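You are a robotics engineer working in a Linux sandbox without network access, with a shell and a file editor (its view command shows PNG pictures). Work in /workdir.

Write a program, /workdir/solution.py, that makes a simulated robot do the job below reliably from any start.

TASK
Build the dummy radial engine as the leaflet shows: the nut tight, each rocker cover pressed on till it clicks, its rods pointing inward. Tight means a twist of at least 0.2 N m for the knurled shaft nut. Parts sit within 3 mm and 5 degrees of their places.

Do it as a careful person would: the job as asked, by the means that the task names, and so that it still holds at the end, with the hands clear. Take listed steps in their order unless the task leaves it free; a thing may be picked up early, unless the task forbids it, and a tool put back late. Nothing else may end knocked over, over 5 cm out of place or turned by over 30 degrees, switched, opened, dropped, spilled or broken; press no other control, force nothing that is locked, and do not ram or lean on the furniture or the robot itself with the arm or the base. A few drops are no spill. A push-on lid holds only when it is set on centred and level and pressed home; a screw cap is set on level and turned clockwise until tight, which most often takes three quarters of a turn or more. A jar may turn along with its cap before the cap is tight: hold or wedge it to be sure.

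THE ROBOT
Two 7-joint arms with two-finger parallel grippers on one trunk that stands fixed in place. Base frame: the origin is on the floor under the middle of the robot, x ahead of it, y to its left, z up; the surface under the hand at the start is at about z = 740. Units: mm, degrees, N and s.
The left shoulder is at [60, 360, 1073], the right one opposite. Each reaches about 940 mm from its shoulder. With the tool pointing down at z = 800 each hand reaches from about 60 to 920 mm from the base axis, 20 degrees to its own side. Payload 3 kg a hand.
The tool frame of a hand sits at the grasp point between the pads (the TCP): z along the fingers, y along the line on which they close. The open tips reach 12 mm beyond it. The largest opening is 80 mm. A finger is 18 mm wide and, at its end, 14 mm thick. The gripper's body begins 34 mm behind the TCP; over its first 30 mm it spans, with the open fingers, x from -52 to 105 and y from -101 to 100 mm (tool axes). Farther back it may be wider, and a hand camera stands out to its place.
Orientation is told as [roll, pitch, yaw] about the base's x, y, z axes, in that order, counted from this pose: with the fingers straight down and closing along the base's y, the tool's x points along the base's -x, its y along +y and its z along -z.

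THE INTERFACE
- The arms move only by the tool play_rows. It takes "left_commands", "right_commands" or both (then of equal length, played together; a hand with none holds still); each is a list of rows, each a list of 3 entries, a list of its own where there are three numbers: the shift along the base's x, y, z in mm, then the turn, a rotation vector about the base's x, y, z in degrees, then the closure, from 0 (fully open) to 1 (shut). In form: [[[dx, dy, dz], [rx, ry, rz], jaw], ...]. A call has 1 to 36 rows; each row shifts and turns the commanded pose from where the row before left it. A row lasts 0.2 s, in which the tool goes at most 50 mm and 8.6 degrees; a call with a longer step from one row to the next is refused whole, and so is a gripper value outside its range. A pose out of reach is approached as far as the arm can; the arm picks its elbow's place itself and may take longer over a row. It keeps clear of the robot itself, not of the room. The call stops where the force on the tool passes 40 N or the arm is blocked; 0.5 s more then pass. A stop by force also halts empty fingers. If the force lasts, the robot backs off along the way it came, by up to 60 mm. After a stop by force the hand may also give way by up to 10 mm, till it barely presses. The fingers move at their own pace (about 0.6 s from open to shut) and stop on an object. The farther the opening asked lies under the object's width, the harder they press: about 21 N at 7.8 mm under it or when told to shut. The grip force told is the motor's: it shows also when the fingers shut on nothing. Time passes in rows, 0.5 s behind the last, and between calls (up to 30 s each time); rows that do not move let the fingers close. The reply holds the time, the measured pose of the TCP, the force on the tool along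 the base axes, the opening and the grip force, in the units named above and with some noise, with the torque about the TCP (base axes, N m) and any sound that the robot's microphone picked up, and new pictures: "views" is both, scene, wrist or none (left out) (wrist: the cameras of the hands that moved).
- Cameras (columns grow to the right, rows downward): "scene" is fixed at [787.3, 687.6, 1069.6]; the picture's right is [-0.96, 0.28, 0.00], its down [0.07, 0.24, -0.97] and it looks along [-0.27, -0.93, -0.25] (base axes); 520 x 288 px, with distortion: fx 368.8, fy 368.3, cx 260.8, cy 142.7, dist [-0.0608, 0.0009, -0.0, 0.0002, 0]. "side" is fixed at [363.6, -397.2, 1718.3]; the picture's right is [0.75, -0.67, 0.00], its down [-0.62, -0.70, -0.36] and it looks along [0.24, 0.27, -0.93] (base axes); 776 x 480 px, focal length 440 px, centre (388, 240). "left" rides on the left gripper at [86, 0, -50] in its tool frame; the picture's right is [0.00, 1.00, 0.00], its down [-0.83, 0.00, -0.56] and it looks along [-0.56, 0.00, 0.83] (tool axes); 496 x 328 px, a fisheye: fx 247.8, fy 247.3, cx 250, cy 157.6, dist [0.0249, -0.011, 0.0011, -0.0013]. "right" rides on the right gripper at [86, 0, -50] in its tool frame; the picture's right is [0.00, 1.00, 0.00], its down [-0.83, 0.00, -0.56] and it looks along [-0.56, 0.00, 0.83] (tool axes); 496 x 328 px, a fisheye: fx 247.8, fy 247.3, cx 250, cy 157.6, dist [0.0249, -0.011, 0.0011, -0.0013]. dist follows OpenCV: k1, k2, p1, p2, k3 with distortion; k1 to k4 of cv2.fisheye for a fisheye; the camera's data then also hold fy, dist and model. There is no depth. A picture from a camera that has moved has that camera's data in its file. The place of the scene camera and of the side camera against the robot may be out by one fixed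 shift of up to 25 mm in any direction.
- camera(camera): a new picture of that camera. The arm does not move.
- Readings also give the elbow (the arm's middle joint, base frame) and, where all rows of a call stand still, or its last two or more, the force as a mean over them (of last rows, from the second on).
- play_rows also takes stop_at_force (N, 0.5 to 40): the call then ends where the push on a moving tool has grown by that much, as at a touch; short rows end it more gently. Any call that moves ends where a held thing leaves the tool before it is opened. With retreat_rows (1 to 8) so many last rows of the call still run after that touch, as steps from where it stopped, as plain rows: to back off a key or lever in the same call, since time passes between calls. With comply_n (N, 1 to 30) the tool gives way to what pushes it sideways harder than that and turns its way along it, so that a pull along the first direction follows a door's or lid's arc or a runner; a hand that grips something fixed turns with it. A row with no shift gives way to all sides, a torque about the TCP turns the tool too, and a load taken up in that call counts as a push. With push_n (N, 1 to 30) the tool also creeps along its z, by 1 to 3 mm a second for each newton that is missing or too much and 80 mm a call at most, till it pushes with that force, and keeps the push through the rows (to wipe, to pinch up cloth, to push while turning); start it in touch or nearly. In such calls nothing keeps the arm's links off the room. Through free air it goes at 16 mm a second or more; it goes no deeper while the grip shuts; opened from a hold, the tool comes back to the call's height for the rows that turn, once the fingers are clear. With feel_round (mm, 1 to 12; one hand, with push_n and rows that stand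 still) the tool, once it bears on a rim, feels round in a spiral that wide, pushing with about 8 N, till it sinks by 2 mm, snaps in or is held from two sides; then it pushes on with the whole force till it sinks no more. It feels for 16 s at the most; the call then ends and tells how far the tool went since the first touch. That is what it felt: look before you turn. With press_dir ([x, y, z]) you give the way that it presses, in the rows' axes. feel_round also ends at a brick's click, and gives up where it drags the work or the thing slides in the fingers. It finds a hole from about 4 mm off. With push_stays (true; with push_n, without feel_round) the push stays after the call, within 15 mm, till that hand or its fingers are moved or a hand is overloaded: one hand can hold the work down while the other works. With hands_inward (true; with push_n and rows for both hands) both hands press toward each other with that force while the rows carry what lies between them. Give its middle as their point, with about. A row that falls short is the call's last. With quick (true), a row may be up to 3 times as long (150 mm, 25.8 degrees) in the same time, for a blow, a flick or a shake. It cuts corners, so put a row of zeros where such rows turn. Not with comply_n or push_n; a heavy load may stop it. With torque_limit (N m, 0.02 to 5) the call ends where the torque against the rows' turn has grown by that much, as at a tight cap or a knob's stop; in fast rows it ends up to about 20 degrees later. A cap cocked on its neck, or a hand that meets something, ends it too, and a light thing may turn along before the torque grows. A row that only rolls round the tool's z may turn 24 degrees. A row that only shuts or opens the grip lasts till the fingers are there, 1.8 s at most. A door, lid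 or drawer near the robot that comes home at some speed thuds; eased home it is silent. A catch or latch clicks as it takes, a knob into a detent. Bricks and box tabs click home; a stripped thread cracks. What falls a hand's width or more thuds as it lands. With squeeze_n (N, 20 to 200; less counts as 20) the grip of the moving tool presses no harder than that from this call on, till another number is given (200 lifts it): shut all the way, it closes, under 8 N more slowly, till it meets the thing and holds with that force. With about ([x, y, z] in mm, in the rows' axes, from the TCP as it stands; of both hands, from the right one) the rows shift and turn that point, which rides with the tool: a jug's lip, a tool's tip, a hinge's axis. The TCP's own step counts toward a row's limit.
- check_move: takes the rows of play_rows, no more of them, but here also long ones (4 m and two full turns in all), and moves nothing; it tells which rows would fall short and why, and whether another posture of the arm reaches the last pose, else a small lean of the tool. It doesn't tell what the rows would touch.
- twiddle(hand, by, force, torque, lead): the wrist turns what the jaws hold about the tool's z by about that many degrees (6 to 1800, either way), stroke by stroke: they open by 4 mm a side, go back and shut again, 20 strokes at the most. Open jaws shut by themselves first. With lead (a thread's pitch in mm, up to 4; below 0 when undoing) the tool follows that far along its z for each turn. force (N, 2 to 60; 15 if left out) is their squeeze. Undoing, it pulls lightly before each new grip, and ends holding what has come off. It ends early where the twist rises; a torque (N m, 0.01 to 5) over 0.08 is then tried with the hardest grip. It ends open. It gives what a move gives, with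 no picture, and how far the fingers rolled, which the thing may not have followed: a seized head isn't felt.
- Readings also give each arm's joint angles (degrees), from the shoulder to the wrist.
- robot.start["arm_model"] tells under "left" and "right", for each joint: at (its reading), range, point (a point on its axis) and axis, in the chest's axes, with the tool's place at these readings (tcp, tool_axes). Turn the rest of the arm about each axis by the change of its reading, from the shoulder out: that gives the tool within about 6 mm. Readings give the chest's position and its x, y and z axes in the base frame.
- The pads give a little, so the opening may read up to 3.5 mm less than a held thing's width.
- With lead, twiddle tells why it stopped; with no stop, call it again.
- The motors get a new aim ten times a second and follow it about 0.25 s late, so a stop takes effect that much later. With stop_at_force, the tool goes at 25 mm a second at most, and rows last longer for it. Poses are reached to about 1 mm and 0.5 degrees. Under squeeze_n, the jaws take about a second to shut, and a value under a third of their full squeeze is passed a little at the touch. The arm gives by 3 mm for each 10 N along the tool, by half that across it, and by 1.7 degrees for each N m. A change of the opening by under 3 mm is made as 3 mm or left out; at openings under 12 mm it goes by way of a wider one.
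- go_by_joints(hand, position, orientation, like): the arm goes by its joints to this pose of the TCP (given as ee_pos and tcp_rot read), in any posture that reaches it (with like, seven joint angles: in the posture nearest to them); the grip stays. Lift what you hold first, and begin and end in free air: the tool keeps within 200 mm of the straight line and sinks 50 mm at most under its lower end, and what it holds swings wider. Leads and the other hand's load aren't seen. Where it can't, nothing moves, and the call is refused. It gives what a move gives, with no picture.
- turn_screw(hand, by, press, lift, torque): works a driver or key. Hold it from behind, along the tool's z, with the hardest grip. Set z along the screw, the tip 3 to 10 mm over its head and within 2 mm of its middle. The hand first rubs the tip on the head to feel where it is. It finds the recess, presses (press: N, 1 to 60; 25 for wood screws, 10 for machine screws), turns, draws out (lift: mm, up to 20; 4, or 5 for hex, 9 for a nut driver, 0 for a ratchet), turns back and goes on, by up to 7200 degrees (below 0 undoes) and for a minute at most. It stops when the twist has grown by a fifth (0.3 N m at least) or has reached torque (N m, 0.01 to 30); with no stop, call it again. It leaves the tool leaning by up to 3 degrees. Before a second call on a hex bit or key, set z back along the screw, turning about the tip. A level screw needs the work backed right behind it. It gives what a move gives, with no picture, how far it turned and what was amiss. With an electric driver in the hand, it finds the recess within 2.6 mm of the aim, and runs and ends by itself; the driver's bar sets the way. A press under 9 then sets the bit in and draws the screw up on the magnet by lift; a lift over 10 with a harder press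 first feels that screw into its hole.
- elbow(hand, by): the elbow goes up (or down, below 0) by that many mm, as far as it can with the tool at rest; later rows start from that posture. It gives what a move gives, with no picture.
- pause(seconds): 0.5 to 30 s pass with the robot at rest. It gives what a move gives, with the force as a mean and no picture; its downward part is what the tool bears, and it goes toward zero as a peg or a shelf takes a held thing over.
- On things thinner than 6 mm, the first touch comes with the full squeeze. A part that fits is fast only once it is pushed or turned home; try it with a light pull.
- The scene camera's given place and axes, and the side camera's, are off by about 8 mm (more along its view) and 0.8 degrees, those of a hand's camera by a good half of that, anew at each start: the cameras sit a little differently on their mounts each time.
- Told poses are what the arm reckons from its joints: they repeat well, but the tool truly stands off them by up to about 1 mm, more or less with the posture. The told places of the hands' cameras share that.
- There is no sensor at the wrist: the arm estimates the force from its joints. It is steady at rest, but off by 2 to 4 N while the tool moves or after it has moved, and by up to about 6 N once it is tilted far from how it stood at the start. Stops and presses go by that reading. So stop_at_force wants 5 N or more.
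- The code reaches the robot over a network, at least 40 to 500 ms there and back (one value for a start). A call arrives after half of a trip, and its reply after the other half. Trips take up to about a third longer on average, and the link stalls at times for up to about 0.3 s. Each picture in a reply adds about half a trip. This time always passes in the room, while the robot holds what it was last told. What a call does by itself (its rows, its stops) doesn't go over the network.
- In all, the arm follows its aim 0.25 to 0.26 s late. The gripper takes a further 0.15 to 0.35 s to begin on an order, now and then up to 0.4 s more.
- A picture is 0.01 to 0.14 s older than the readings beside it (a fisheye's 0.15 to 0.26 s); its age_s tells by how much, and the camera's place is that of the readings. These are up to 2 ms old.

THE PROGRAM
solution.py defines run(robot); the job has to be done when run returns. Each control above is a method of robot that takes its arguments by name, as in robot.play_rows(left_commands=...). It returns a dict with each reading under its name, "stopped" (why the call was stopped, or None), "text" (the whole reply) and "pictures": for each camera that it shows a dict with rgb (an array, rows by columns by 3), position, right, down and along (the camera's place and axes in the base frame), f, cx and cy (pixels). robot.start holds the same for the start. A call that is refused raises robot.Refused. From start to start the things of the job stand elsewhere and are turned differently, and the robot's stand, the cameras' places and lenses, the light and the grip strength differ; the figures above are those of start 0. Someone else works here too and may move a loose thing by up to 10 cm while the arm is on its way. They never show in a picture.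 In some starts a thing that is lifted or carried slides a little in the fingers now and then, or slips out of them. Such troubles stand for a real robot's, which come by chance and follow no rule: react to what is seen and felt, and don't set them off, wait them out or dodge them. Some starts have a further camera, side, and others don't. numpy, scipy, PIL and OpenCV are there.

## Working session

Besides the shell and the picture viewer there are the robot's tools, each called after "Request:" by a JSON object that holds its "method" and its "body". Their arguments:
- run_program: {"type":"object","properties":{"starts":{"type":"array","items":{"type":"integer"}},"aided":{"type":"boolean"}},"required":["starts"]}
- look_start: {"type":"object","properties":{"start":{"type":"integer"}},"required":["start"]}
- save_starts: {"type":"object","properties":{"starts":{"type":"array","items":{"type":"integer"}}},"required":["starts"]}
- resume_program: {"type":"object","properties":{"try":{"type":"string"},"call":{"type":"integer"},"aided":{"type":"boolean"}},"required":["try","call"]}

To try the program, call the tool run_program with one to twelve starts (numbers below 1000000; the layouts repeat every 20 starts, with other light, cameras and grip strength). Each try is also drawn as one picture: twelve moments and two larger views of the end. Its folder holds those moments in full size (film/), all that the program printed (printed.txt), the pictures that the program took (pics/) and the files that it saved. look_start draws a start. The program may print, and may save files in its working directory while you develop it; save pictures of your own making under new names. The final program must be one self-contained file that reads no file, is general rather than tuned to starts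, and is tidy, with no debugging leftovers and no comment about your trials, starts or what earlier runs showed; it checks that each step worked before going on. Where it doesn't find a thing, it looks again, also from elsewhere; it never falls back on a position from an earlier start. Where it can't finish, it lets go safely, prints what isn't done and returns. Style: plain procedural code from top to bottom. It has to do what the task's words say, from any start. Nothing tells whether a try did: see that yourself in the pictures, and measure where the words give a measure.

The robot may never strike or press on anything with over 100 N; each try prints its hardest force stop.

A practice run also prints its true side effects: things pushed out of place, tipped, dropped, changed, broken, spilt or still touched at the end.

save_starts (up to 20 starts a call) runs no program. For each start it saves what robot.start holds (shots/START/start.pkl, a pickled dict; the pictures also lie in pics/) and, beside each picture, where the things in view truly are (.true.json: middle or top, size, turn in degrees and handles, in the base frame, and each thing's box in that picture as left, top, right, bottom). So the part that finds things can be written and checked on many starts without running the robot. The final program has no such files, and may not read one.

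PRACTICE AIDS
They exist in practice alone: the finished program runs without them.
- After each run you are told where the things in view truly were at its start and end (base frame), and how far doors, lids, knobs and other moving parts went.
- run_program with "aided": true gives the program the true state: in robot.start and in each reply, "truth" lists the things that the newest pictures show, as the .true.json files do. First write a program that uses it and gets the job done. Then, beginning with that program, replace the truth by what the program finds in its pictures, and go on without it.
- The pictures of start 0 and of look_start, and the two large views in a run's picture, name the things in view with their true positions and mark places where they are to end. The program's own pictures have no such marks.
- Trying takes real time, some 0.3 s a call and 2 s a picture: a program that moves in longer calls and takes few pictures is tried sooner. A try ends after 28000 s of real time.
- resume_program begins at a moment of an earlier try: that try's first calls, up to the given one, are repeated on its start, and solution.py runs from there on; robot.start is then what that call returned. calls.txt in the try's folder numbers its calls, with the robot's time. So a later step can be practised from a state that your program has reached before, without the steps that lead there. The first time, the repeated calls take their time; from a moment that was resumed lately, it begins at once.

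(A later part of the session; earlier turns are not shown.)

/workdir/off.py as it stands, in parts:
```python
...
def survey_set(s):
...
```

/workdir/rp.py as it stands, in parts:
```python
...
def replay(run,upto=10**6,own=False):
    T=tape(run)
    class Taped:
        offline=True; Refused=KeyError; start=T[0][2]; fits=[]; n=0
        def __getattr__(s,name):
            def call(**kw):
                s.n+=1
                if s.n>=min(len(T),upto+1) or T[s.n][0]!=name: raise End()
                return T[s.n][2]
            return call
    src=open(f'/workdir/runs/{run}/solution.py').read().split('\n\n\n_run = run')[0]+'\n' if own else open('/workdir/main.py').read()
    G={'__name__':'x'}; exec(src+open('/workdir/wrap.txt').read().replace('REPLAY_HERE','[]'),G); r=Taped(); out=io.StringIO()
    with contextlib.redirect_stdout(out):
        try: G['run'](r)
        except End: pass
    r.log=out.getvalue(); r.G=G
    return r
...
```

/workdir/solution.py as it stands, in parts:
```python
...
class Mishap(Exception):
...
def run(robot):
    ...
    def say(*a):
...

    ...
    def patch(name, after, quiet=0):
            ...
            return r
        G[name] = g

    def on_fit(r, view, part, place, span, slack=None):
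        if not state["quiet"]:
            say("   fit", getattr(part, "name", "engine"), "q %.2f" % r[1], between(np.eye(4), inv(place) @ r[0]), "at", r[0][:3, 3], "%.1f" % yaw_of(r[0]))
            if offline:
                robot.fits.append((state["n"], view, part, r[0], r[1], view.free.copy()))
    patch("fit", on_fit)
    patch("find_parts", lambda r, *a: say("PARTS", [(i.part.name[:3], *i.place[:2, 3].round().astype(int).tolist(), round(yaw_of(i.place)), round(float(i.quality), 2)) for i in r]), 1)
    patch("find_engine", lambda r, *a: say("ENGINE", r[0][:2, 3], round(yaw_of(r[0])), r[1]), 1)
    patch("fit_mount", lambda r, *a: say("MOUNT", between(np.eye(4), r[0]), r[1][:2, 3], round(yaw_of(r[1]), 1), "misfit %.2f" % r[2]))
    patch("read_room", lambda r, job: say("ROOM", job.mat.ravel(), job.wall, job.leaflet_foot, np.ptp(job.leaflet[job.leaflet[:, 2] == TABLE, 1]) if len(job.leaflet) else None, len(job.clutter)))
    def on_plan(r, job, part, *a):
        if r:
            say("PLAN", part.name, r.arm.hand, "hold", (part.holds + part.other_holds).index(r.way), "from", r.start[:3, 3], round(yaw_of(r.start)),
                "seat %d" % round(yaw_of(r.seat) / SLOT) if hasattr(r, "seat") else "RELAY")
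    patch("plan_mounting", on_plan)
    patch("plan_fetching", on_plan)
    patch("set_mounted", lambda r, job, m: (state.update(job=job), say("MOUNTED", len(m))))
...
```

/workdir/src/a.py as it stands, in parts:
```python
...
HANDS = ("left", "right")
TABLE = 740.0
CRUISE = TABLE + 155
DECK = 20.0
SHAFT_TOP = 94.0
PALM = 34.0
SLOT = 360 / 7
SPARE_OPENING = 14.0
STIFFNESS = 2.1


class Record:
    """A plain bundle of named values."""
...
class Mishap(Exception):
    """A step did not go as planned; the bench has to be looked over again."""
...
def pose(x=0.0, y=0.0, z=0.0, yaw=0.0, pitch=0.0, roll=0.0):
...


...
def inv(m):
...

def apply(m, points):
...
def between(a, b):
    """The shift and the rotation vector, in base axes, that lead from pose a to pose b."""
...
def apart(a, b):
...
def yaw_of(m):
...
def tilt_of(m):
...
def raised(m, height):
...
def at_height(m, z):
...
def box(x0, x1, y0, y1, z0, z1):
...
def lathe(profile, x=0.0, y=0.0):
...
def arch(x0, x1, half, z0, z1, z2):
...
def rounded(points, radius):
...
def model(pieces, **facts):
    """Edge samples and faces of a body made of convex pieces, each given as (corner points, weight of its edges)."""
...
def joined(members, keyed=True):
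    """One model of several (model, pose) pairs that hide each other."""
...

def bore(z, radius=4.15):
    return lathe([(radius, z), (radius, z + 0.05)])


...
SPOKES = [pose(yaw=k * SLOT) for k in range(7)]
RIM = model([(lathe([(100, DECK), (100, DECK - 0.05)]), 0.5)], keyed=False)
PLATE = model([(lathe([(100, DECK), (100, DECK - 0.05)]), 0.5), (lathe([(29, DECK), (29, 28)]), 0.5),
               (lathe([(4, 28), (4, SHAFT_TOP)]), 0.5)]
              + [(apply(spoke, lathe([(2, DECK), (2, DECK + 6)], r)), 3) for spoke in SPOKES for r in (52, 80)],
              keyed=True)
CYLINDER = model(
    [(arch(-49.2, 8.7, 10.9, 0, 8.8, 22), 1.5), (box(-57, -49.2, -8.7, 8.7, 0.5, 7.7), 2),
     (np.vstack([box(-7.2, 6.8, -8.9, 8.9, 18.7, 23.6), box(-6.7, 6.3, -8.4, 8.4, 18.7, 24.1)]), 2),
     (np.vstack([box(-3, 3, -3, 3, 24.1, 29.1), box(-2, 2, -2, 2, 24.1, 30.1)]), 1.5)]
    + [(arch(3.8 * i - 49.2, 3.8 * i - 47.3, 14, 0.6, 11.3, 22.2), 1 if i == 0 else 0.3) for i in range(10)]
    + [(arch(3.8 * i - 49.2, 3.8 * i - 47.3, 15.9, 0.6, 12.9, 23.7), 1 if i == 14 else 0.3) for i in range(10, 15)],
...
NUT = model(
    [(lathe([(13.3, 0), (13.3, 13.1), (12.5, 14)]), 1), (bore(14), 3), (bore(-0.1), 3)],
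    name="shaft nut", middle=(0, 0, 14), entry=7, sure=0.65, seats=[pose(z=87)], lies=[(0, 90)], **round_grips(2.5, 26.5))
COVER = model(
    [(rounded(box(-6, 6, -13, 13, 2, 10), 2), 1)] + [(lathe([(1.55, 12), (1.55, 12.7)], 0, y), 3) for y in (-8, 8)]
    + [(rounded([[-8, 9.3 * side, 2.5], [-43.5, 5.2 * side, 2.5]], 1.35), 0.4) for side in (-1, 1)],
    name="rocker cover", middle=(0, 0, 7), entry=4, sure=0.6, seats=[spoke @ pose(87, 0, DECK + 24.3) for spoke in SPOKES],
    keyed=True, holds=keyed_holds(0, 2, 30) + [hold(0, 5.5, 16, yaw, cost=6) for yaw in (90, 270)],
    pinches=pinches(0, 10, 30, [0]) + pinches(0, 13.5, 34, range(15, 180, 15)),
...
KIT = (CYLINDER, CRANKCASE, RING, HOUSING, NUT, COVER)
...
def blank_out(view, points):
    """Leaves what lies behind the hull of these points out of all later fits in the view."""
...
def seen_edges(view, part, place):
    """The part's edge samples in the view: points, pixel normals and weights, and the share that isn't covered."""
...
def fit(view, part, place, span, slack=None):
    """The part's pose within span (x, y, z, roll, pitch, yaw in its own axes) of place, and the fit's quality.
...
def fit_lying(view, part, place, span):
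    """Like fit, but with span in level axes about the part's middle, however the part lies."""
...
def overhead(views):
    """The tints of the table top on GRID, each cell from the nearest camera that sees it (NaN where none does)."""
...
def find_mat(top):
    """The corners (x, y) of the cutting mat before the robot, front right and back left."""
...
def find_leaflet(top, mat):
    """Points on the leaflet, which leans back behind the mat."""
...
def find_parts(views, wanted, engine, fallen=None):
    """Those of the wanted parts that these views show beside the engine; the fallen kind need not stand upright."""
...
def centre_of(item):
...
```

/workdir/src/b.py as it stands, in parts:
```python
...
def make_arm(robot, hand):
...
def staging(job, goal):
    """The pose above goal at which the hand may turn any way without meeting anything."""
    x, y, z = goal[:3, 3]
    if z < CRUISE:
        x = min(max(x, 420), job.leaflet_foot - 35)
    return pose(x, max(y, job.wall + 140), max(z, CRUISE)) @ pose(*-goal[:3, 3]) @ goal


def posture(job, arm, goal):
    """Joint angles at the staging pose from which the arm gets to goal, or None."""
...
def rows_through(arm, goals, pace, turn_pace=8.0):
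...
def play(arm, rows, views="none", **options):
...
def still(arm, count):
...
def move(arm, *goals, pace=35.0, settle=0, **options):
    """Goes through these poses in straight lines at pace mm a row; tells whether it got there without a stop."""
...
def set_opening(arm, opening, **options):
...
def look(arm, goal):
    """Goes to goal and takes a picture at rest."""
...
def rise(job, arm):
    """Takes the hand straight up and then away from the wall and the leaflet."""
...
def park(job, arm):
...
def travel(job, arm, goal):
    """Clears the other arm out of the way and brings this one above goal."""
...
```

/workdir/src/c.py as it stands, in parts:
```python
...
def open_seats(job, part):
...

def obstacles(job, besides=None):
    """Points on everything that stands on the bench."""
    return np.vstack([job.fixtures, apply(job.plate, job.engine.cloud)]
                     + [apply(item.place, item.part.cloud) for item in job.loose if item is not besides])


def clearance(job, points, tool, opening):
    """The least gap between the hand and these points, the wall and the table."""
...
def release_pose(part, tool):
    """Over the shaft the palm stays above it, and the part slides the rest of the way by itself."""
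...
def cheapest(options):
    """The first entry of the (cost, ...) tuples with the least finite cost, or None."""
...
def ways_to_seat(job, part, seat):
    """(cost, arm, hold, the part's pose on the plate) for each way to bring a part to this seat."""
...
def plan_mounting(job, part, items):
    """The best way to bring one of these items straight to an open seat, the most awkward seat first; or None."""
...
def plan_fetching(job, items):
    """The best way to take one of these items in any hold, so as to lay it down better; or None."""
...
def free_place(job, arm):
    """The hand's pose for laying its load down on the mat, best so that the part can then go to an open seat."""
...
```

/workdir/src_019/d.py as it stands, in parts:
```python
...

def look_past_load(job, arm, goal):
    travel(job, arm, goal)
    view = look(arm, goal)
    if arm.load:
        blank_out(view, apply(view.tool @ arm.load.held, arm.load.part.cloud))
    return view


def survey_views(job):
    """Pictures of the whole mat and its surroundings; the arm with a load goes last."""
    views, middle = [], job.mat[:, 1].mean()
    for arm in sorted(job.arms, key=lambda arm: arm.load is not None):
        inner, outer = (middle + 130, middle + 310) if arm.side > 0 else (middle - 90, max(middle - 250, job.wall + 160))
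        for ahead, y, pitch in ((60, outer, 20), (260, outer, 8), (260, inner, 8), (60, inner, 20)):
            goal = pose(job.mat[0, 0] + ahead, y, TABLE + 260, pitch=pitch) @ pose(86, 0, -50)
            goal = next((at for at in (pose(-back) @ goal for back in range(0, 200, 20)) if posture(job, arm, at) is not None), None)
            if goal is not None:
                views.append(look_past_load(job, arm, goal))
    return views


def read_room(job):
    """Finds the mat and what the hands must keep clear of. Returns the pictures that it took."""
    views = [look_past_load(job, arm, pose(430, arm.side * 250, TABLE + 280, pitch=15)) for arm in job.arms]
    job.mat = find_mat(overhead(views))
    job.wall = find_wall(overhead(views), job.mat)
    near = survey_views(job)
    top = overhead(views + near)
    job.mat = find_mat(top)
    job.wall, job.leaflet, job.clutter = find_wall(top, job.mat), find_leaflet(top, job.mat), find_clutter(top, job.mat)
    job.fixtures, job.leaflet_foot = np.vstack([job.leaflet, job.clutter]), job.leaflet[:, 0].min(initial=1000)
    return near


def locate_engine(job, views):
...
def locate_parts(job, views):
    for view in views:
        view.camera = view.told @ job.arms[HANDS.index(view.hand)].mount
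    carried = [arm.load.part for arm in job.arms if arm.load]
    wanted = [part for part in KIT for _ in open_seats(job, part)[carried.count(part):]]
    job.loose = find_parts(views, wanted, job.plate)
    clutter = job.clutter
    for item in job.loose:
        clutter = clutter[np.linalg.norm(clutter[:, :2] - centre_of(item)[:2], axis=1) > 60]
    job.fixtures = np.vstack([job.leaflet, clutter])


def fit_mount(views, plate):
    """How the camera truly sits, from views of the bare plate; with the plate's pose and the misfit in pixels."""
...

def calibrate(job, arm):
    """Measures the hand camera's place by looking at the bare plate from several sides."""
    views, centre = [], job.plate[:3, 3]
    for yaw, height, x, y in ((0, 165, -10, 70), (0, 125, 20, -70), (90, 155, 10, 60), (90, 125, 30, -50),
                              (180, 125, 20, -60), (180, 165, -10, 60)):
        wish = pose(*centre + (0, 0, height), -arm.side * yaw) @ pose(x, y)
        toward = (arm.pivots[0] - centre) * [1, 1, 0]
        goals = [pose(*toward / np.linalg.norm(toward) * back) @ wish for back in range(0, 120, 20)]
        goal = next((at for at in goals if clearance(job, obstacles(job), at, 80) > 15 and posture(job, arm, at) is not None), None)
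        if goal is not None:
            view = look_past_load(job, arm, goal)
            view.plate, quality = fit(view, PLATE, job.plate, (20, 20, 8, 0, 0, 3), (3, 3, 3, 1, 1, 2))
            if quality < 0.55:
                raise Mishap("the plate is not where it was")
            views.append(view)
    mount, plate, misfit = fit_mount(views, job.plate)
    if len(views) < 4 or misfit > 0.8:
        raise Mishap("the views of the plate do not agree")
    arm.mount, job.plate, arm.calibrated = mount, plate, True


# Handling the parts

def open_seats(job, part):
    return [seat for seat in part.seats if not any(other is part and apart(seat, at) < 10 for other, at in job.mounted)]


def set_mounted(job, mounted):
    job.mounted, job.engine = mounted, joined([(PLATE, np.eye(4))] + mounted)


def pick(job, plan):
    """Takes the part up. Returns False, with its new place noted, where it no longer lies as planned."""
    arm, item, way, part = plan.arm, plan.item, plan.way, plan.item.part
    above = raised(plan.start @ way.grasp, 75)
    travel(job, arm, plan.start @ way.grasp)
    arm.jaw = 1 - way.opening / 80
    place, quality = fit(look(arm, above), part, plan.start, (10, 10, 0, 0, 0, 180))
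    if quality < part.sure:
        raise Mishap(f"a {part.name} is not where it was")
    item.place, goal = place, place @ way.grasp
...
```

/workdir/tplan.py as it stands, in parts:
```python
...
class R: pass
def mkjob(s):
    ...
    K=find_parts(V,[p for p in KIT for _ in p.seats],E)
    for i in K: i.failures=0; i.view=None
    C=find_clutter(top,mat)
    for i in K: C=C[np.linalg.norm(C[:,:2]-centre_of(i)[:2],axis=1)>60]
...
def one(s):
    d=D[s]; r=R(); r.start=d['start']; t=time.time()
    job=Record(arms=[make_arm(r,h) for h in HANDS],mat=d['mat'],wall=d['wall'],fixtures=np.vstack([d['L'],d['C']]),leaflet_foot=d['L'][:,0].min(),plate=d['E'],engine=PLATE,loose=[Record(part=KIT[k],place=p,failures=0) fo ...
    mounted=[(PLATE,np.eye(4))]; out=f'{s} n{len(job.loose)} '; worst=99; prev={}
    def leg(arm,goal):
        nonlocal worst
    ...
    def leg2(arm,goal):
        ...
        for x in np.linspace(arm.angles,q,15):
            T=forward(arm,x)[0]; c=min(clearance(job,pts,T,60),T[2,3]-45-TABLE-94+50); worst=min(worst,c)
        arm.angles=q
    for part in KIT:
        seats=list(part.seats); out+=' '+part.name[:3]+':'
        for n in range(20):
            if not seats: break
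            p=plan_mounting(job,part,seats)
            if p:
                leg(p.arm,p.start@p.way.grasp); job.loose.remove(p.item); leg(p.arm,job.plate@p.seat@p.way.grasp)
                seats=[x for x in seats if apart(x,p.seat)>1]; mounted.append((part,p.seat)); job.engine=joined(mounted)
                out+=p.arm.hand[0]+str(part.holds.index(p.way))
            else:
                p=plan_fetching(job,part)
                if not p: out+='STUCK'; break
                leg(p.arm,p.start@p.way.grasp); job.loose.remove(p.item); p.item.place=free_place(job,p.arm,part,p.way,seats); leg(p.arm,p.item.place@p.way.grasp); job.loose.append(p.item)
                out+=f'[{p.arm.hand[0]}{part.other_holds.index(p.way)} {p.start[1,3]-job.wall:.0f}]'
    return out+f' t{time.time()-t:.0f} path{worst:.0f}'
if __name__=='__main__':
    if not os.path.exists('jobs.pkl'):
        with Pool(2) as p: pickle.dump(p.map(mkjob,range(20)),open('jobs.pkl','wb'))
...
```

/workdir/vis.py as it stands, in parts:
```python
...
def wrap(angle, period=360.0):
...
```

View /workdir/v/m1.png

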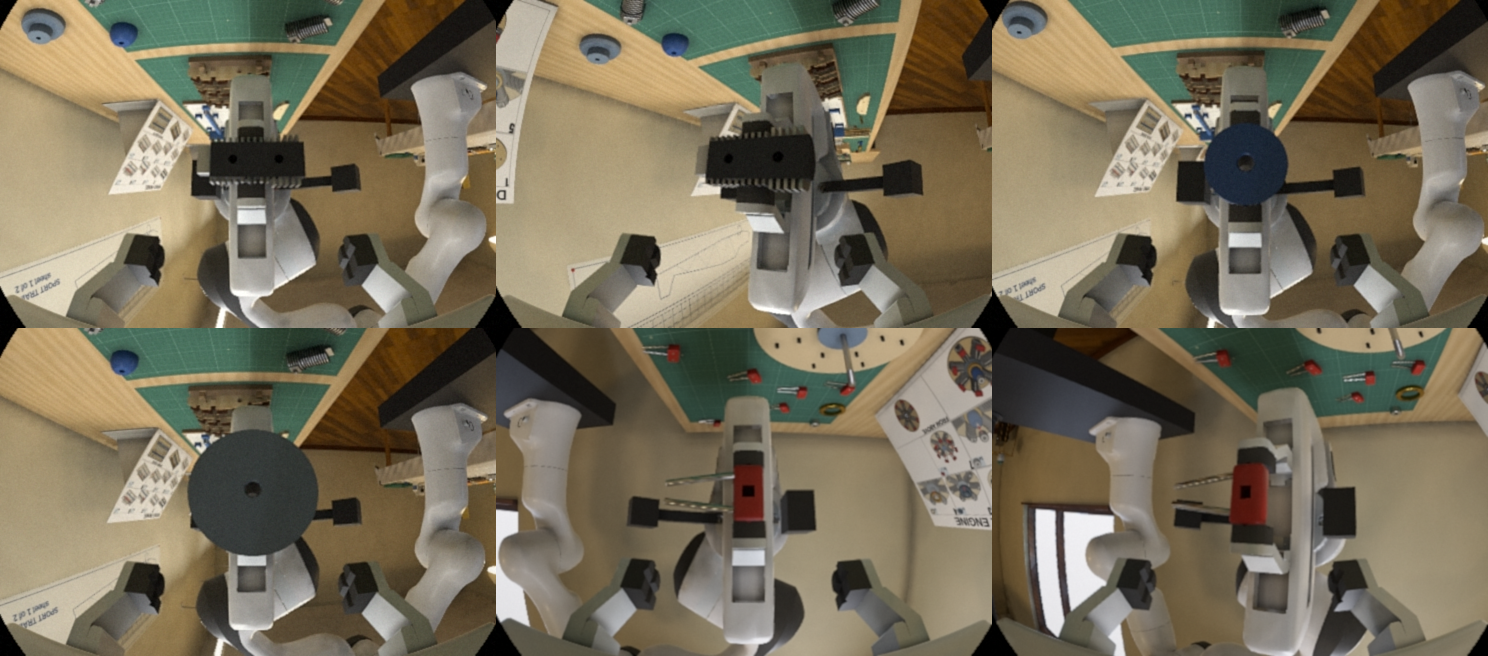

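```bash
cd /workdir && python3 - <<'E'
s=open('src/a.py').read()
def rep(a,b,cnt=1):
    global s
    assert s.count(a)>=1,a
    s=s.replace(a,b)
def cut(a,b,new):
    global s
    i=s.index(a); j=s.index(b,i) if b else len(s); s=s[:i]+new+s[j:]
rep('''def bore(z, radius=4.15):
    return lathe([(radius, z), (radius, z + 0.05)])''','''def circle(z, radius=4.15, x=0.0):
    return lathe([(radius, z), (radius, z + 0.05)], x)''')
rep('(bore(','(circle(')
rep('lathe([(100, DECK), (100, DECK - 0.05)])','circle(DECK, 100)')
rep('''box(-2, 2, -2, 2, 24.1, 30.1)]), 1.5)]
''','''box(-2, 2, -2, 2, 24.1, 30.1)]), 1.5),
     (circle(-0.1, 2.3, -35), 2), (circle(-0.1, 2.3, -7), 2)]
''')
rep('''    [(rounded(box(-6, 6, -13, 13, 2, 10), 2), 1)] + [(lathe([(1.55, 12), (1.55, 12.7)], 0, y), 3) for y in (-8, 8)]
''','''    [(rounded(box(-6, 6, -13, 13, 2, 10), 2), 1), (box(-3.2, 3.2, -3.2, 3.2, -0.1, -0.05), 2)]
    + [(lathe([(1.55, 12), (1.55, 12.7)], 0, y), 3) for y in (-8, 8)]
''')
open('src/a.py','w').write(s)

s=open('src/d.py').read()
cut('def look_past_load(','def read_room(','''def look_past_load(job, arm, goal):
    travel(job, arm, goal)
    arm.jaw = 1.0 if arm.load else 0.0
    view = look(arm, goal)
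    if arm.load:
        blank_out(view, apply(view.tool @ arm.load.held, arm.load.part.cloud))
    return view


def survey_views(job):
    """Pictures of the whole mat and its surroundings, from other places each time; the arm with a load goes last."""
    views, middle = [], job.mat[:, 1].mean()
    shift = pose(*[(0, 0, 0), (30, 40, 0), (-30, -30, 30), (0, 60, 60)][job.surveys % 4])
    job.surveys += 1
    for arm in sorted(job.arms, key=lambda arm: arm.load is not None):
        inner, outer = (middle + 130, middle + 310) if arm.side > 0 else (middle - 90, max(middle - 250, job.wall + 160))
        for ahead, y, pitch in ((60, outer, 20), (260, outer, 8), (260, inner, 8), (60, inner, 20)):
            wish = shift @ pose(job.mat[0, 0] + ahead, y, TABLE + 260, pitch=pitch) @ pose(86, 0, -50)
            views += look_from_first(job, arm, [pose(-back) @ wish for back in range(0, 200, 20)])
    return views


def engine_views(job, arm, lift=0.0):
    """Yields close pictures of the engine from several sides."""
    centre = job.plate[:3, 3]
    toward = (arm.pivots[0] - centre) * [1, 1, 0]
    for yaw, height, x, y in ((0, 165, -10, 70), (0, 125, 20, -70), (90, 155, 10, 60), (90, 125, 30, -50),
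                              (180, 125, 20, -60), (180, 165, -10, 60)):
        wish = pose(*centre + (0, 0, height + lift), -arm.side * yaw) @ pose(x, y)
        yield from look_from_first(job, arm, [pose(*toward / np.linalg.norm(toward) * back) @ wish for back in range(0, 120, 20)])


''')
rep('''def survey_views(job):''','''def look_from_first(job, arm, goals):
    """A list with the picture from the first of these poses that the arm can take up, if there is one."""
    points = obstacles(job) if job.plate is not None else np.zeros((0, 3))
    for goal in goals:
        if clearance(job, points, goal, 80) > 15 and posture(job, arm, goal) is not None:
            return [look_past_load(job, arm, goal)]
    return []


def survey_views(job):''')
rep('job.loose = find_parts(views, wanted, job.plate)','job.loose = find_parts(views, wanted, job.plate, next_part(job) if job.surveys > 1 else None)')
cut('def calibrate(',None,'''def calibrate(job, arm):
    """Measures the hand camera's place by looking at the bare plate from several sides."""
    views = []
    for view in engine_views(job, arm):
        view.plate, quality = fit(view, PLATE, job.plate, (20, 20, 8, 0, 0, 3), (5, 5, 5, 1, 1, 2))
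        if quality < 0.55:
            raise Mishap("the plate is not where it was")
        views.append(view)
    if len(views) < 4:
        raise RuntimeError(f"the {arm.hand} arm cannot look at the plate from all sides")
    mount, plate, misfit = fit_mount(views, job.plate)
    if misfit > 0.8:
        raise Mishap("the views of the plate do not agree")
    arm.mount, job.plate, arm.calibrated = mount, plate, True


def see_engine(job, view):
    """The engine's pose as this view shows it."""
    plate, quality = fit(view, job.engine, job.plate, (7, 7, 0, 0, 0, 12), (3, 3, 1, 0.15, 0.15, 4))
    if quality < 0.5:
        raise Mishap("the engine is not where it was")
    job.plate = pose(*plate[:2, 3], TABLE, yaw_of(plate))
    return plate


def see_seat(job, view, part, seat):
    """Where this seat is; a cover's seat goes by the head of its cylinder."""
    place = at_height(see_engine(job, view) @ seat, TABLE + seat[2, 3])
    if part is COVER:
        head = pose(z=COVER.seats[0][2, 3] - DECK)
        cylinder, quality = fit(view, CYLINDER, place @ inv(head), (1.5, 1.5, 0, 0, 0, 1.5), (1, 1, 0, 0, 0, 1))
        place = cylinder @ head if quality > CYLINDER.sure else place
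    return pose(*place[:3, 3], yaw_of(place))


def see_seated(view, part, place):
    """What lies at this seat: the fit's quality, whether the part is home, and its pose."""
    home, quality = fit(view, part, place, (1.5, 1.5, 0, 0, 0, 1.5), (1, 1, 0.5, 0.3, 0.3, 1))
    span = (4, 4, 4, 0, 8, 6) if part.keyed else (2, 2, 8, 0, 0, 0)
    astray, better = fit(view, part, raised(place, span[2]), span, (3, 3, 4, 4, 4, 4))
    error = between(place, astray)
    if better > quality + 0.08 and (np.linalg.norm(error[:3]) > (5 if part is COVER else 3) or np.linalg.norm(error[3:]) > 6):
        return better, False, astray
    return quality, True, home


def inspect_seats(job, part):
    """Looks which seats of this kind are truly filled, and notes the parts that lie askew on them as loose."""
    arm = job.arms[HANDS.index("right")]
    known = len(part.seats) - len(open_seats(job, part))
    set_mounted(job, [entry for entry in job.mounted if entry[0] is not part])
    job.loose = [item for item in job.loose if not on_engine(job, item)]
    views, filled = list(engine_views(job, arm, 30)), []
    for view in views:
        view.plate = fit(view, job.engine, job.plate, (7, 7, 0, 0, 0, 6), (3, 3, 1, 0.15, 0.15, 4))[0]
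    for seat in part.seats:
        near = sorted(views, key=lambda view: apart(view.camera, view.plate @ seat) / (seen_edges(view, part, view.plate @ seat)[3] + 0.01) ** 2)
        quality, home, place = max((see_seated(view, part, view.plate @ seat) for view in near[:3]), key=lambda seen: seen[0])
        if quality > part.sure and home:
            filled.append((part, seat))
        elif quality > part.sure:
            job.loose.append(Record(part=part, place=place, failures=0))
    set_mounted(job, job.mounted + filled)
    job.unpressed = part is COVER and (job.unpressed or len(filled) > known)
    return views
''')
open('src/d.py','w').write(s)

s=open('src/c.py').read()
rep('''def obstacles(job''','''def next_part(job):
    return next((part for part in KIT if open_seats(job, part)), None)


def set_mounted(job, mounted):
    job.mounted, job.engine = mounted, joined([(PLATE, np.eye(4))] + mounted)


def on_engine(job, item):
    return np.hypot(*(centre_of(item) - job.plate[:3, 3])[:2]) < 105


def obstacles(job''')
open('src/c.py','w').write(s)
E
cat > src/e.py <<'E'
# Handling the parts

def pick(job, plan):
    """Takes the part up. Returns False, with its new place noted, where it no longer lies as planned."""
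    arm, item, way, part = plan.arm, plan.item, plan.way, plan.item.part
    travel(job, arm, plan.start @ way.grasp)
    arm.jaw = 1 - way.opening / 80
    place, quality = fit_lying(look(arm, raised(plan.start @ way.grasp, 75)), part, plan.start, (10, 10, 0, 0, 0, 180))
    if quality < part.sure:
        raise Mishap(f"a {part.name} is not where it was")
    item.place, goal = place, place @ way.grasp
    item.failures += 1
    if abs(between(plan.start, place)[5]) > 8 or clearance(job, obstacles(job, item), goal, way.opening) < 1:
        return False
    if not (move(arm, raised(goal, 45)) and move(arm, goal, stop_at_force=10)):
        raise Mishap(f"the hand met something on its way to a {part.name}")
    set_opening(arm, 0)
    if not min(way.width - 4.5, 12 if part is COVER else 99) < arm.opening < way.width + 4:
        set_opening(arm, way.opening)
        raise Mishap(f"the fingers did not close well on a {part.name}")
    job.loose.remove(item)
    arm.load = Record(part=part, way=way, held=inv(way.grasp), opening=arm.opening)
    rise(job, arm)
    return True


def let_go(arm):
    opening, arm.load = arm.load.way.opening, None
    set_opening(arm, opening)


def lay_down(job, arm):
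    """Puts the load on a free place of the mat, as nearly upright as its hold allows."""
    part, held, goal = arm.load.part, arm.load.held, free_place(job, arm)
    travel(job, arm, goal)
    move(arm, at_height(goal, CRUISE - 25), raised(goal, 25))
    move(arm, goal, stop_at_force=8)
    let_go(arm)
    rise(job, arm)
    place = goal @ held
    if tilt_of(place) > 8:
        raise Mishap(f"a {part.name} was tipped toward its foot and has to be seen anew")
    job.loose.append(Record(part=part, place=pose(*place[:2, 3], TABLE, yaw_of(place)), failures=0))


def see_load(arm, view):
    """Measures how the part lies in the fingers, and leaves it out of later fits in the view."""
    load = arm.load
    start = view.tool @ load.held
    axes = [1, 0, 2, 4, 3, 5] if abs(load.held[0, 0]) < 0.7 else range(6)
    place, quality = fit(view, load.part, start, np.take((2.5, 1.5, 1, 0, 0, 0), axes), np.take((1, 1, 0.5, 0.3, 0.5, 0.5), axes))
    slid, better = fit(view, load.part, start, np.take((5, 2, 8, 0, 18, 0), axes), np.take((1.5, 1, 4, 1, 6, 1), axes))
    if better > quality + 0.08 or (apart(start, place) > 2.5 and better > quality - 0.03):
        place, quality = slid, better
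    load.held = inv(view.tool) @ place
    if quality < load.part.sure - 0.1:
        raise Mishap(f"the {load.part.name} does not lie well in the fingers")
    blank_out(view, apply(place, load.part.cloud))


def enter(arm, part, goal):
    """Lowers the part onto its pegs, stud, boss or shaft, circling a little if it rests on them."""
    deep, turns = raised(goal, part.entry - 7), np.radians(np.arange(0, 361, 30))
    move(arm, at_height(goal, arm.aim[2, 3]), raised(goal, min(part.entry + 28, arm.aim[2, 3] - goal[2, 3])), pace=25)
    move(arm, deep, stop_at_force=20)
    if arm.tool[2, 3] - goal[2, 3] > part.entry + 12:
        raise Mishap(f"something is in the way of the {part.name}")
    for radius in (1.2, 2.2, None):
        if arm.tool[2, 3] - goal[2, 3] < (2.2 if part.keyed else part.entry - 2):
            return True
        if radius and arm.tool[2, 3] - goal[2, 3] < part.entry + 2.5:
            move(arm, *[pose(radius * np.cos(a), radius * np.sin(a)) @ deep @ pose(yaw=radius * np.sin(2 * a) * part.keyed)
                        for a in turns], deep)
    return False


def insert(job, arm, seat):
    """Brings the load to its seat and lets go of it there. Returns the seat's pose, or None if it won't go on."""
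    load, part, clicks = arm.load, arm.load.part, arm.clicks
    travel(job, arm, job.plate @ seat @ inv(load.held))
    hover = at_height(job.plate @ seat, TABLE + SHAFT_TOP + 15) @ inv(load.held)
    for _ in range(3):
        view = look(arm, hover)
        see_load(arm, view)
        place = see_seat(job, view, part, seat)
        goal = place @ inv(load.held)
        rest = release_pose(part, raised(goal, -1))
        if tilt_of(load.held @ load.way.grasp) > 12 or clearance(job, obstacles(job), release_pose(part, goal), load.way.opening) < 0.5:
            break
        if enter(arm, part, goal):
            if part is COVER and arm.clicks == clicks:
                move(arm, raised(goal, -22 / STIFFNESS), pace=3)
                move(arm, raised(goal, -1))
            elif rest[2, 3] < arm.aim[2, 3] - 1:
                move(arm, rest, stop_at_force=10)
            let_go(arm)
            return place
        hover = raised(goal, part.entry + 25)
    return None


def press_cover(arm, place):
    """Presses the cover with the shut fingertips till it clicks, and tells whether it did."""
    clicks = arm.clicks
    top = pose(*place[:2, 3], TABLE + COVER.seats[0][2, 3] + 24, yaw_of(place) + 90 * round(between(place, arm.aim)[5] / 90))
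    arm.jaw = 1.0
    move(arm, at_height(top, arm.aim[2, 3]), settle=3)
    move(arm, raised(top, 10))
    for force in (22, 34):
        if arm.clicks == clicks:
            move(arm, raised(top, -force / STIFFNESS), pace=3)
    move(arm, raised(top, 30))
    return arm.clicks > clicks


def mount_one(job, part):
    """Takes one step toward one more part of this kind on the engine; whatever lies loose on the engine goes first."""
    items = [item for item in job.loose if on_engine(job, item)] or [item for item in job.loose if item.part is part]
    direct = plan_mounting(job, part, items)
    plan = direct or plan_fetching(job, items)
    if not plan:
        raise Mishap(f"no {part.name} can be taken")
    if not pick(job, plan):
        return
    arm, clicks = plan.arm, plan.arm.clicks
    place = insert(job, arm, plan.seat) if direct else None
    if place is None:
        lay_down(job, arm)
        return
    quality, home, seen = see_seated(look(arm, raised(arm.tool, 45)), part, place)
    if quality < part.sure - 0.1:
        raise Mishap(f"the {part.name} is not on its seat")
    if not home:
        job.loose.append(Record(part=part, place=seen, failures=0))
        return
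    set_mounted(job, job.mounted + [(part, plan.seat)])
    if part is COVER and arm.clicks == clicks and not press_cover(arm, seen):
        job.unpressed = True


def press_all_covers(job):
    """Goes over every cover once more, since one of them may not have clicked."""
    for seat in COVER.seats:
        ways = ways_to_seat(job, COVER, seat)
        if not ways:
            raise RuntimeError("a rocker cover is out of reach")
        _, arm, way, _ = cheapest(ways)
        view = look_past_load(job, arm, raised(job.plate @ seat @ way.grasp, 60))
        press_cover(arm, see_seat(job, view, COVER, seat))
    job.unpressed = False


def tighten_nut(job):
    """Runs the nut down and turns on till the fingers skid over its knurl, which shows in their opening."""
    grip, options = TABLE + SHAFT_TOP + 0.5, []
    for arm in job.arms:
        for yaw in range(-180, 180, 10):
            angles = posture(job, arm, pose(*job.plate[:2, 3], grip, yaw))
            if angles is not None:
                options.append((abs(angles[6] - arm.limits[:, 6].mean()) - 5 * arm.strength, arm, yaw))
    if not options:
        raise RuntimeError("the nut is out of reach")
    _, arm, yaw = cheapest(options)
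    view = look_past_load(job, arm, pose(*job.plate[:2, 3], grip + 45, yaw))
    middle = pose(*see_seat(job, view, NUT, NUT.seats[0])[:2, 3], grip, yaw)
    if not (move(arm, raised(middle, 25)) and move(arm, middle, stop_at_force=10)):
        raise Mishap("the hand met something on its way to the nut")
    skids = 0
    for _ in range(18):
        arm.jaw = 0.45
        play(arm, still(arm, 1) + rows_through(arm, [middle, middle @ pose(yaw=110)], 35, 23))
        arm.jaw = 1.0
        play(arm, still(arm, 2) + rows_through(arm, [middle, middle @ pose(yaw=-85)], 35, 23))
        openings = [arm.opening]
        for turn in (-92.5, -100, -107.5):
            move(arm, middle @ pose(yaw=turn))
            openings.append(arm.opening)
        if min(openings) < 22:
            raise Mishap("the nut is not between the fingers")
        skids = skids + 1 if np.ptp(openings) > 0.35 else 0
        if skids == 3:
            break
    set_opening(arm, 80)
    view, down = look(arm, raised(arm.aim, 45)), pose(z=NUT_DOWN)
    set_mounted(job, [(part, down if part is NUT else seat) for part, seat in job.mounted])
    quality, home, _ = see_seated(view, NUT, see_seat(job, view, NUT, down))
    if skids < 3 or not home or quality < NUT.sure - 0.1:
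        raise Mishap("the nut has not run down tight")
    job.tight = True
E
cat > src/f.py <<'E'
# The job

def look_over(job):
    """Finds the engine and the loose parts anew, and measures the cameras' places if that is still to do."""
    views = read_room(job) if job.mat is None else survey_views(job)
    locate_engine(job, views)
    for arm in job.arms:
        if not arm.calibrated:
            calibrate(job, arm)
    locate_parts(job, views)
    for arm in job.arms:
        if arm.load:
            lay_down(job, arm)
    part = next_part(job)
    if part is not None and job.surveys > 1:
        lying = sum(item.part is part for item in job.loose)
        if lying < len(part.seats):
            inspect_seats(job, part)


def build(job):
    for part in KIT:
        for _ in range(3 * len(part.seats) + 3):
            if open_seats(job, part):
                mount_one(job, part)
        if open_seats(job, part):
            raise Mishap(f"a {part.name} would not go on")
        if part is NUT and not job.tight:
            tighten_nut(job)
    if job.unpressed:
        press_all_covers(job)


def work(job):
    for _ in range(MOST_SURVEYS):
        try:
            look_over(job)
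            build(job)
            return
        except Mishap as mishap:
            print("Looking again:", mishap)
    raise RuntimeError("too much went wrong")


def withdraw(job):
    """Puts down what a hand still holds and takes both hands clear."""
    for arm in sorted(job.arms, key=lambda arm: arm.parked):
        try:
            if arm.load:
                lay_down(job, arm)
        except (Mishap, RuntimeError) as trouble:
            print("While putting a part down:", trouble)
        try:
            park(job, arm)
        except (Mishap, RuntimeError) as trouble:
            print("While taking a hand clear:", trouble)


def run(robot):
    job = Record(arms=[make_arm(robot, hand) for hand in HANDS], mat=None, plate=None, wall=-1000.0, leaflet_foot=1000.0,
                 loose=[], surveys=0, tight=False, unpressed=False)
    set_mounted(job, [])
    try:
        work(job)
    except (RuntimeError, robot.Refused) as trouble:
        print("Stopping:", trouble)
    withdraw(job)
    undone = [f"{len(open_seats(job, part))} x {part.name} not mounted" for part in KIT if open_seats(job, part)]
    undone += ["the nut is not tight"] * (not job.tight) + ["a rocker cover may not have clicked"] * job.unpressed
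    print("Not done: " + "; ".join(undone) if undone else "The engine is built.")
E
python3 - <<'E'
s=open('/workdir/src/a.py').read()
s=s.replace('SHAFT_TOP = 94.0\n','SHAFT_TOP = 94.0\nNUT_DOWN = 80.0\n').replace('STIFFNESS = 2.1\n','STIFFNESS = 2.1\nMOST_SURVEYS = 5\n')
open('/workdir/src/a.py','w').write(s)
s=open('/workdir/wrap.txt').read()
s=s.replace('''"hold", (part.holds + part.other_holds).index(r.way), "from"''','''"hold", r.item.part.holds.index(r.way) if hasattr(r, "seat") else Rotation.from_matrix((r.start @ r.way.grasp)[:3, :3]).as_euler("xyz", True).round(), "cost %.0f" % r.way.cost, "tilt %.0f" % tilt_of(r.start), "from"''')
s=s.replace('say("PLAN", part.name','say("PLAN", r.item.part.name')
s=s.replace('''round(yaw_of(i.place)), round(float(i.quality), 2))''','''round(yaw_of(i.place)), round(float(i.quality), 2), *([round(tilt_of(i.place))] if tilt_of(i.place) > 1 else []))''')
s=s.replace('''    patch("fit", on_fit)
''','''    patch("fit", on_fit)
    patch("fit_lying", on_fit, 1)
    patch("see_seated", lambda r, view, part, place: say("   SEATED", part.name, "%.2f" % r[0], r[1], between(np.eye(4), inv(place) @ r[2])))
''')
open('/workdir/wrap.txt','w').write(s)
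s=open('/workdir/tplan.py').read()
s=s.replace("plate=d['E'],engine=PLATE,","plate=d['E'],engine=PLATE,mounted=[],")
i=s.index('    for part in KIT:'); j=s.index("    return out+")
s=s[:i]+'''    for part in KIT:
        out+=' '+part.name[:3]+':'
        for n in range(20):
            if not open_seats(job,part): break
            items=[i for i in job.loose if i.part is part]
            p=plan_mounting(job,part,items)
            if p:
                leg(p.arm,p.start@p.way.grasp); job.loose.remove(p.item); leg(p.arm,job.plate@p.seat@p.way.grasp)
                set_mounted(job,job.mounted+[(part,pose(z=80) if part is NUT else p.seat)])
                out+=p.arm.hand[0]+str(part.holds.index(p.way))
            else:
                p=plan_fetching(job,items)
                if not p: out+='STUCK'; break
                leg(p.arm,p.start@p.way.grasp); job.loose.remove(p.item); p.arm.load=Record(part=part,way=p.way,held=inv(p.way.grasp))
                tool=free_place(job,p.arm); p.item.place=at_height(tool@p.arm.load.held,TABLE); p.arm.load=None; leg(p.arm,tool); job.loose.append(p.item)
                out+=f'[{p.arm.hand[0]} c{p.way.cost:.0f} t{tilt_of(p.way.grasp):.0f} {p.start[1,3]-job.wall:.0f}]'
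'''+s[j:]
s=s.replace("c=min(clearance(job,pts,T,60),T[2,3]-45-TABLE-94+50); worst=min(worst,c)","c=clearance(job,pts,T,60); worst=min(worst,c); low.append(T[2,3]-TABLE)").replace("prev={}","low=[]").replace("path{worst:.0f}","path{worst:.0f} low{min(low):.0f}")
s=s.replace("    for i in K: i.failures=0; i.view=None\n","")
open('/workdir/tplan.py','w').write(s)
E
export OMP_NUM_THREADS=1 OPENBLAS_NUM_THREADS=1; rm jobs.pkl; time python3 tplan.py
```

```text
0 n18  cyl:r0r0r0r0r0r0r0 cra:[l c2 t10 702]l0 ign:r0 gea:l0 sha:r0 roc:r0r0r2r3r0r5r7 t11 path44 low148
1 n18  cyl:l0l0l0l0l0l0l1 cra:l0 ign:r0 gea:l0 sha:l0 roc:r0r0r0r0r3r2[r c10 t10 328]r0 t10 path34 low116
2 n18  cyl:r0r0r0r0r0r0r1 cra:l0 ign:r0 gea:l0 sha:r0 roc:r0r0r0r0r0r7[r c4 t20 309]r0 t10 path31 low147
3 n18  cyl:r0r0r0r0r0r0r1 cra:r0 ign:r0 gea:l0 sha:r0 roc:r0r0r0r0l0r6[r c19 t20 50]r0 t9 path45 low145
4 n18  cyl:l0l0l0l0l0l1l1 cra:l0 ign:r0 gea:l0 sha:r0 roc:r0l0r0r3r3r4[r c2 t10 308]r0 t11 path31 low150
5 n18  cyl:l0l0l0l0l0l0l1 cra:l0 ign:r0 gea:l0 sha:r0 roc:r0r0r0r0r0r3r7 t9 path20 low117
6 n18  cyl:l0l0l0l0l0l0l1 cra:l0 ign:r0 gea:l0 sha:r0 roc:r0r0r0r0r0r5r7 t9 path13 low118
7 n18  cyl:l0l0l0l0l0l1[l c2 t10 593]l0 cra:l0 ign:r0 gea:r0 sha:r0 roc:r0r0r0r0r3r3[r c4 t20 307]r0 t11 path26 low118
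8 n17  cyl:r0r0r0l0l0l0STUCK cra:l0 ign:l0 gea:l0 sha:[r c4 t20 45]r0 roc:r0r0r0r0r2r2r6 t9 path43 low139
9 n18  cyl:r0r0r0r0r0r0[l c0 t0 601]r0 cra:r0 ign:r0 gea:r0 sha:r0 roc:r0r0r0r2r5r6[r c19 t20 49]r0 t9 path31 low132
10 n18  cyl:r0r0r0r0r0r1l1 cra:l0 ign:r0 gea:l0 sha:r0 roc:r0r0r2r2r6r0[r c4 t20 316]r0 t10 path43 low146
11 n18  cyl:l0l0l0l0l0r1r1 cra:r0 ign:r0 gea:r0 sha:r0 roc:r2r0r0r3l0r6[r c4 t20 89]r0 t9 path34 low152
12 n18  cyl:r0r0r0r0r0r1r0 cra:r0 ign:r0 gea:r0 sha:r0 roc:r0r0r0r2r3r2r2 t9 path34 low148
13 n18  cyl:r0r0r0r0r0r0r1 cra:l0 ign:r0 gea:r0 sha:r0 roc:r0r0r2r2r5r6[r c4 t20 308]r0 t11 path42 low138
14 n18  cyl:l0l0l0l0l0l1l1 cra:l0 ign:r0 gea:r0 sha:r0 roc:l0r0r0r0r3r6[r c8 t0 80]r0 t9 path14 low117
15 n18  cyl:l0l0l0l0l1[l c0 t0 727]r0r0 cra:r0 ign:r0 gea:r0 sha:r0 roc:r0r0r0r0l0l2[r c2 t10 318]r0 t12 path25 low118
16 n18  cyl:l0l0l0l0l1r1[l c2 t10 604]l0 cra:l0 ign:r0 gea:r0 sha:r0 roc:r3r0r0r3r0r7r6 t10 path23 low117
17 n18  cyl:l0l0l0l0r0r1r1 cra:r0 ign:r0 gea:l0 sha:r0 roc:r0r0r0r2r6[r c4 t20 307]r0[r c8 t0 74]r0 t12 path44 low131
18 n18  cyl:l0l0l0l1l0[l c0 t0 651]l0[l c0 t0 593]l0 cra:l0 ign:r0 gea:l0 sha:r0 roc:r0r0r0r0r5r7r6 t11 path23 low119
19 n18  cyl:r0r0r0r0r0r0r1 cra:r0 ign:r0 gea:l0 sha:r0 roc:r0r0r0r0r0l6[r c4 t20 303]r0 t11 path21 low117
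real	2m53.481s
user	5m14.112s
sys	0m10.984s
```

```bash
cd /workdir && export OMP_NUM_THREADS=1 OPENBLAS_NUM_THREADS=1; sed -i 's/CRUISE = TABLE + 155/CRUISE = TABLE + 175/; s/job.leaflet_foot - 35/job.leaflet_foot - 25/' src/a.py src/b.py; sed -i 's/CRUISE - 25/CRUISE - 40/' src/*.py; cat > t.py <<'E'
from off import *
from multiprocessing import Pool
def one(s):
    cv2.setNumThreads(1)
    F,V,tr=survey_set(s); t=time.time()
    top=overhead(F+V); mat=find_mat(top); L=find_leaflet(top,mat)
    pl=[x for x in tr if 'backplate' in x['name']][0]['centre']
    K=find_parts(V,[p for p in KIT for _ in range(len(p.seats)+1)],pose(pl[0],pl[1],740))
    out=f'{s} L{len(L)//34*8} t{time.time()-t:.0f}'
    for part,n in zip(KIT,(7,1,1,1,1,7)):
        I=[i for i in K if i.part is part]
        out+=f' {part.name[:3]} '+' '.join('%.2f'%i.quality for i in I[max(0,n-2):n])+'|'+' '.join('%.2f'%i.quality for i in I[n:n+1])+(f'({len(I)})' if len(I)<n else '')
        for x in tr:
            if x['name'].split()[-1]==part.name.split()[-1]:
                T=pose(*x['centre'][:2],740,x['yaw'])@pose({'cyl':24,'roc':18.5}.get(part.name[:3],0))
                if not any(apart(T,i.place)<12 and (not part.keyed or abs(between(T,i.place)[5])<8) for i in I[:n]): out+=f' MISS{x["centre"]}'
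    return out
with Pool(2) as p:
    for o in p.imap(one,range(20)): print(o,flush=True)
E
time python3 t.py
```

```text
0 L448 t4 cyl 0.54 0.54| cra 0.78| ign 0.93| gea 0.93| sha 0.89| roc 0.94 0.90|
1 L440 t6 cyl 0.57 0.48| MISS[615.0, 72.0, 755.0] cra 0.88| ign 0.88| gea 0.99| sha 0.94| roc 0.97 0.97|
2 L448 t5 cyl 0.50 0.46| cra 0.80| ign 0.82| gea 0.90| sha 0.86| roc 0.88 0.86|
3 L448 t5 cyl 0.58 0.56| cra 0.85| ign 0.82| gea 0.92|0.71 sha |(0) roc 0.94 0.90|
4 L440 t5 cyl 0.62 0.62| cra 0.86| ign 0.94| gea 0.95| sha 0.91| roc 0.96 0.91|
5 L456 t5 cyl 0.57 0.56| cra 0.90| ign 0.95| gea 0.98| sha 0.92| roc 0.95 0.90|
6 L456 t5 cyl 0.63 0.62| cra 0.90| ign 0.92| gea 0.99| sha 0.88| roc 0.93 0.91|
7 L448 t6 cyl 0.53 0.46| cra 0.87| ign 0.86| gea 0.96| sha 0.80| roc 0.84 0.83|
8 L440 t5 cyl 0.46|(6) MISS[603.0, 57.0, 755.0] cra 0.84| ign 0.88| gea 0.88| sha 0.88| roc 0.92 0.90|
9 L456 t6 cyl 0.58 0.56| cra 0.85| ign 0.88| gea 1.00| sha 0.88| roc 0.88 0.84|
10 L456 t5 cyl 0.52 0.49| cra 0.91| ign 0.86| gea 0.80| sha 0.86| roc 0.89 0.89|
11 L448 t6 cyl 0.62 0.59| cra 0.86| ign 0.91| gea 0.97| sha 0.84| roc 0.93 0.92|
12 L456 t5 cyl 0.65 0.62| cra 0.87| ign 0.91| gea 1.00| sha 0.92| roc 0.96 0.95|
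13 L448 t5 cyl 0.60 0.59| cra 0.84| ign 0.76| gea 1.00| sha 0.85| roc 0.84 0.82|
14 L448 t6 cyl 0.61 0.55| cra 0.91| ign 0.76| gea 0.96| sha 0.91| roc 0.80 0.78|
15 L448 t6 cyl 0.59 0.54| cra 0.90| ign 0.91| gea 1.00| sha 0.91| roc 0.95 0.89|
16 L392 t5 cyl 0.54 0.52| cra 0.91| ign 0.91| gea 0.95| sha 0.89| roc 0.96 0.94|
17 L440 t6 cyl 0.50 0.48| cra 0.87| ign 0.86| gea 0.96| sha 0.88| roc 0.93 0.86|
18 L456 t6 cyl 0.61 0.60| cra 0.86| ign 0.78| gea 0.92| sha 0.91| roc 0.88 0.74|
19 L440 t5 cyl 0.55 0.45| cra 0.83| ign 0.91| gea 1.00| sha 0.96| roc 0.95 0.94|
real	0m58.118s
user	1m50.220s
sys	0m0.638s
```

```bash
cd /workdir && export OMP_NUM_THREADS=1 OPENBLAS_NUM_THREADS=1; cat > t5.py <<'E'
from off import *
from multiprocessing import Pool
def cyl(wf,wc,top,wend=1,z0=0.6):
    return model(
    [(arch(-49.2, 8.7, 10.9, 0, 8.8, top), wc), (box(-57, -49.2, -8.7, 8.7, 0.5, 7.7), 2),
     (np.vstack([box(-7.2, 6.8, -8.9, 8.9, 18.7, 23.6), box(-6.7, 6.3, -8.4, 8.4, 18.7, 24.1)]), 2),
     (np.vstack([box(-3, 3, -3, 3, 24.1, 29.1), box(-2, 2, -2, 2, 24.1, 30.1)]), 1.5)]
    + [(arch(3.8 * i - 49.2, 3.8 * i - 47.3, 14, z0, 11.3, 22.2), wend if i == 0 else wf) for i in range(10)]
    + [(arch(3.8 * i - 49.2, 3.8 * i - 47.3, 15.9, z0, 12.9, 23.7), 1 if i == 14 else wf) for i in range(10, 15)],keyed=True,middle=(-21,0,14))
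M={'.3 1.5 22':cyl(.3,1.5,22),'.15 1.5 22':cyl(.15,1.5,22),'.15 1.5 19':cyl(.15,1.5,19),'.1 1.5 19':cyl(.1,1.5,19),'.1 1.5 20.5':cyl(.1,1.5,20.5),'.05 1 19':cyl(.05,1,19),'.1 1 19 e.3':cyl(.1,1,19,.3)}
def one(s):
    cv2.setNumThreads(1)
    F,V,tr=survey_set(s); out=[]
    for x in tr:
        if 'cylinder' in x['name']:
            T=pose(*x['centre'][:2],740,x['yaw'])@pose(24)
            vs=sorted([v for v in V if seen_edges(v,CYLINDER,T)[3]>.9],key=lambda v:apart(v.camera,T))[:3]
            out.append([[max(fit_lying(v,m,T@pose(-21)@pose(yaw=f)@pose(21),(9,9,0,0,0,10))[1] for v in vs) for f in (0,180)] for m in M.values()])
    return out
with Pool(2) as p: R=np.array(sum(p.map(one,range(20)),[]))
for k,n in enumerate(M): print(n,'right',np.percentile(R[:,k,0],[0,5,50]),'flip',np.percentile(R[:,k,1],[50,95,100]),'margin',np.percentile(R[:,k,0]-R[:,k,1],[0,2,10,50]))
E
time python3 t5.py
```

```text
.3 1.5 22 right [0.45 0.48 0.59] flip [0.38 0.45 0.48] margin [0.04 0.1  0.14 0.21]
.15 1.5 22 right [0.44 0.52 0.62] flip [0.39 0.47 0.52] margin [0.04 0.12 0.15 0.22]
.15 1.5 19 right [0.49 0.53 0.62] flip [0.4  0.47 0.51] margin [0.09 0.11 0.16 0.23]
.1 1.5 19 right [0.51 0.55 0.63] flip [0.4  0.48 0.56] margin [0.11 0.14 0.16 0.23]
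.1 1.5 20.5 right [0.5  0.55 0.63] flip [0.4  0.46 0.5 ] margin [0.1  0.13 0.17 0.23]
.05 1 19 right [0.53 0.58 0.66] flip [0.41 0.48 0.53] margin [0.12 0.15 0.18 0.24]
.1 1 19 e.3 right [0.53 0.57 0.66] flip [0.4  0.48 0.51] margin [0.09 0.14 0.18 0.24]
real	1m9.051s
user	2m5.085s
sys	0m0.251s
```

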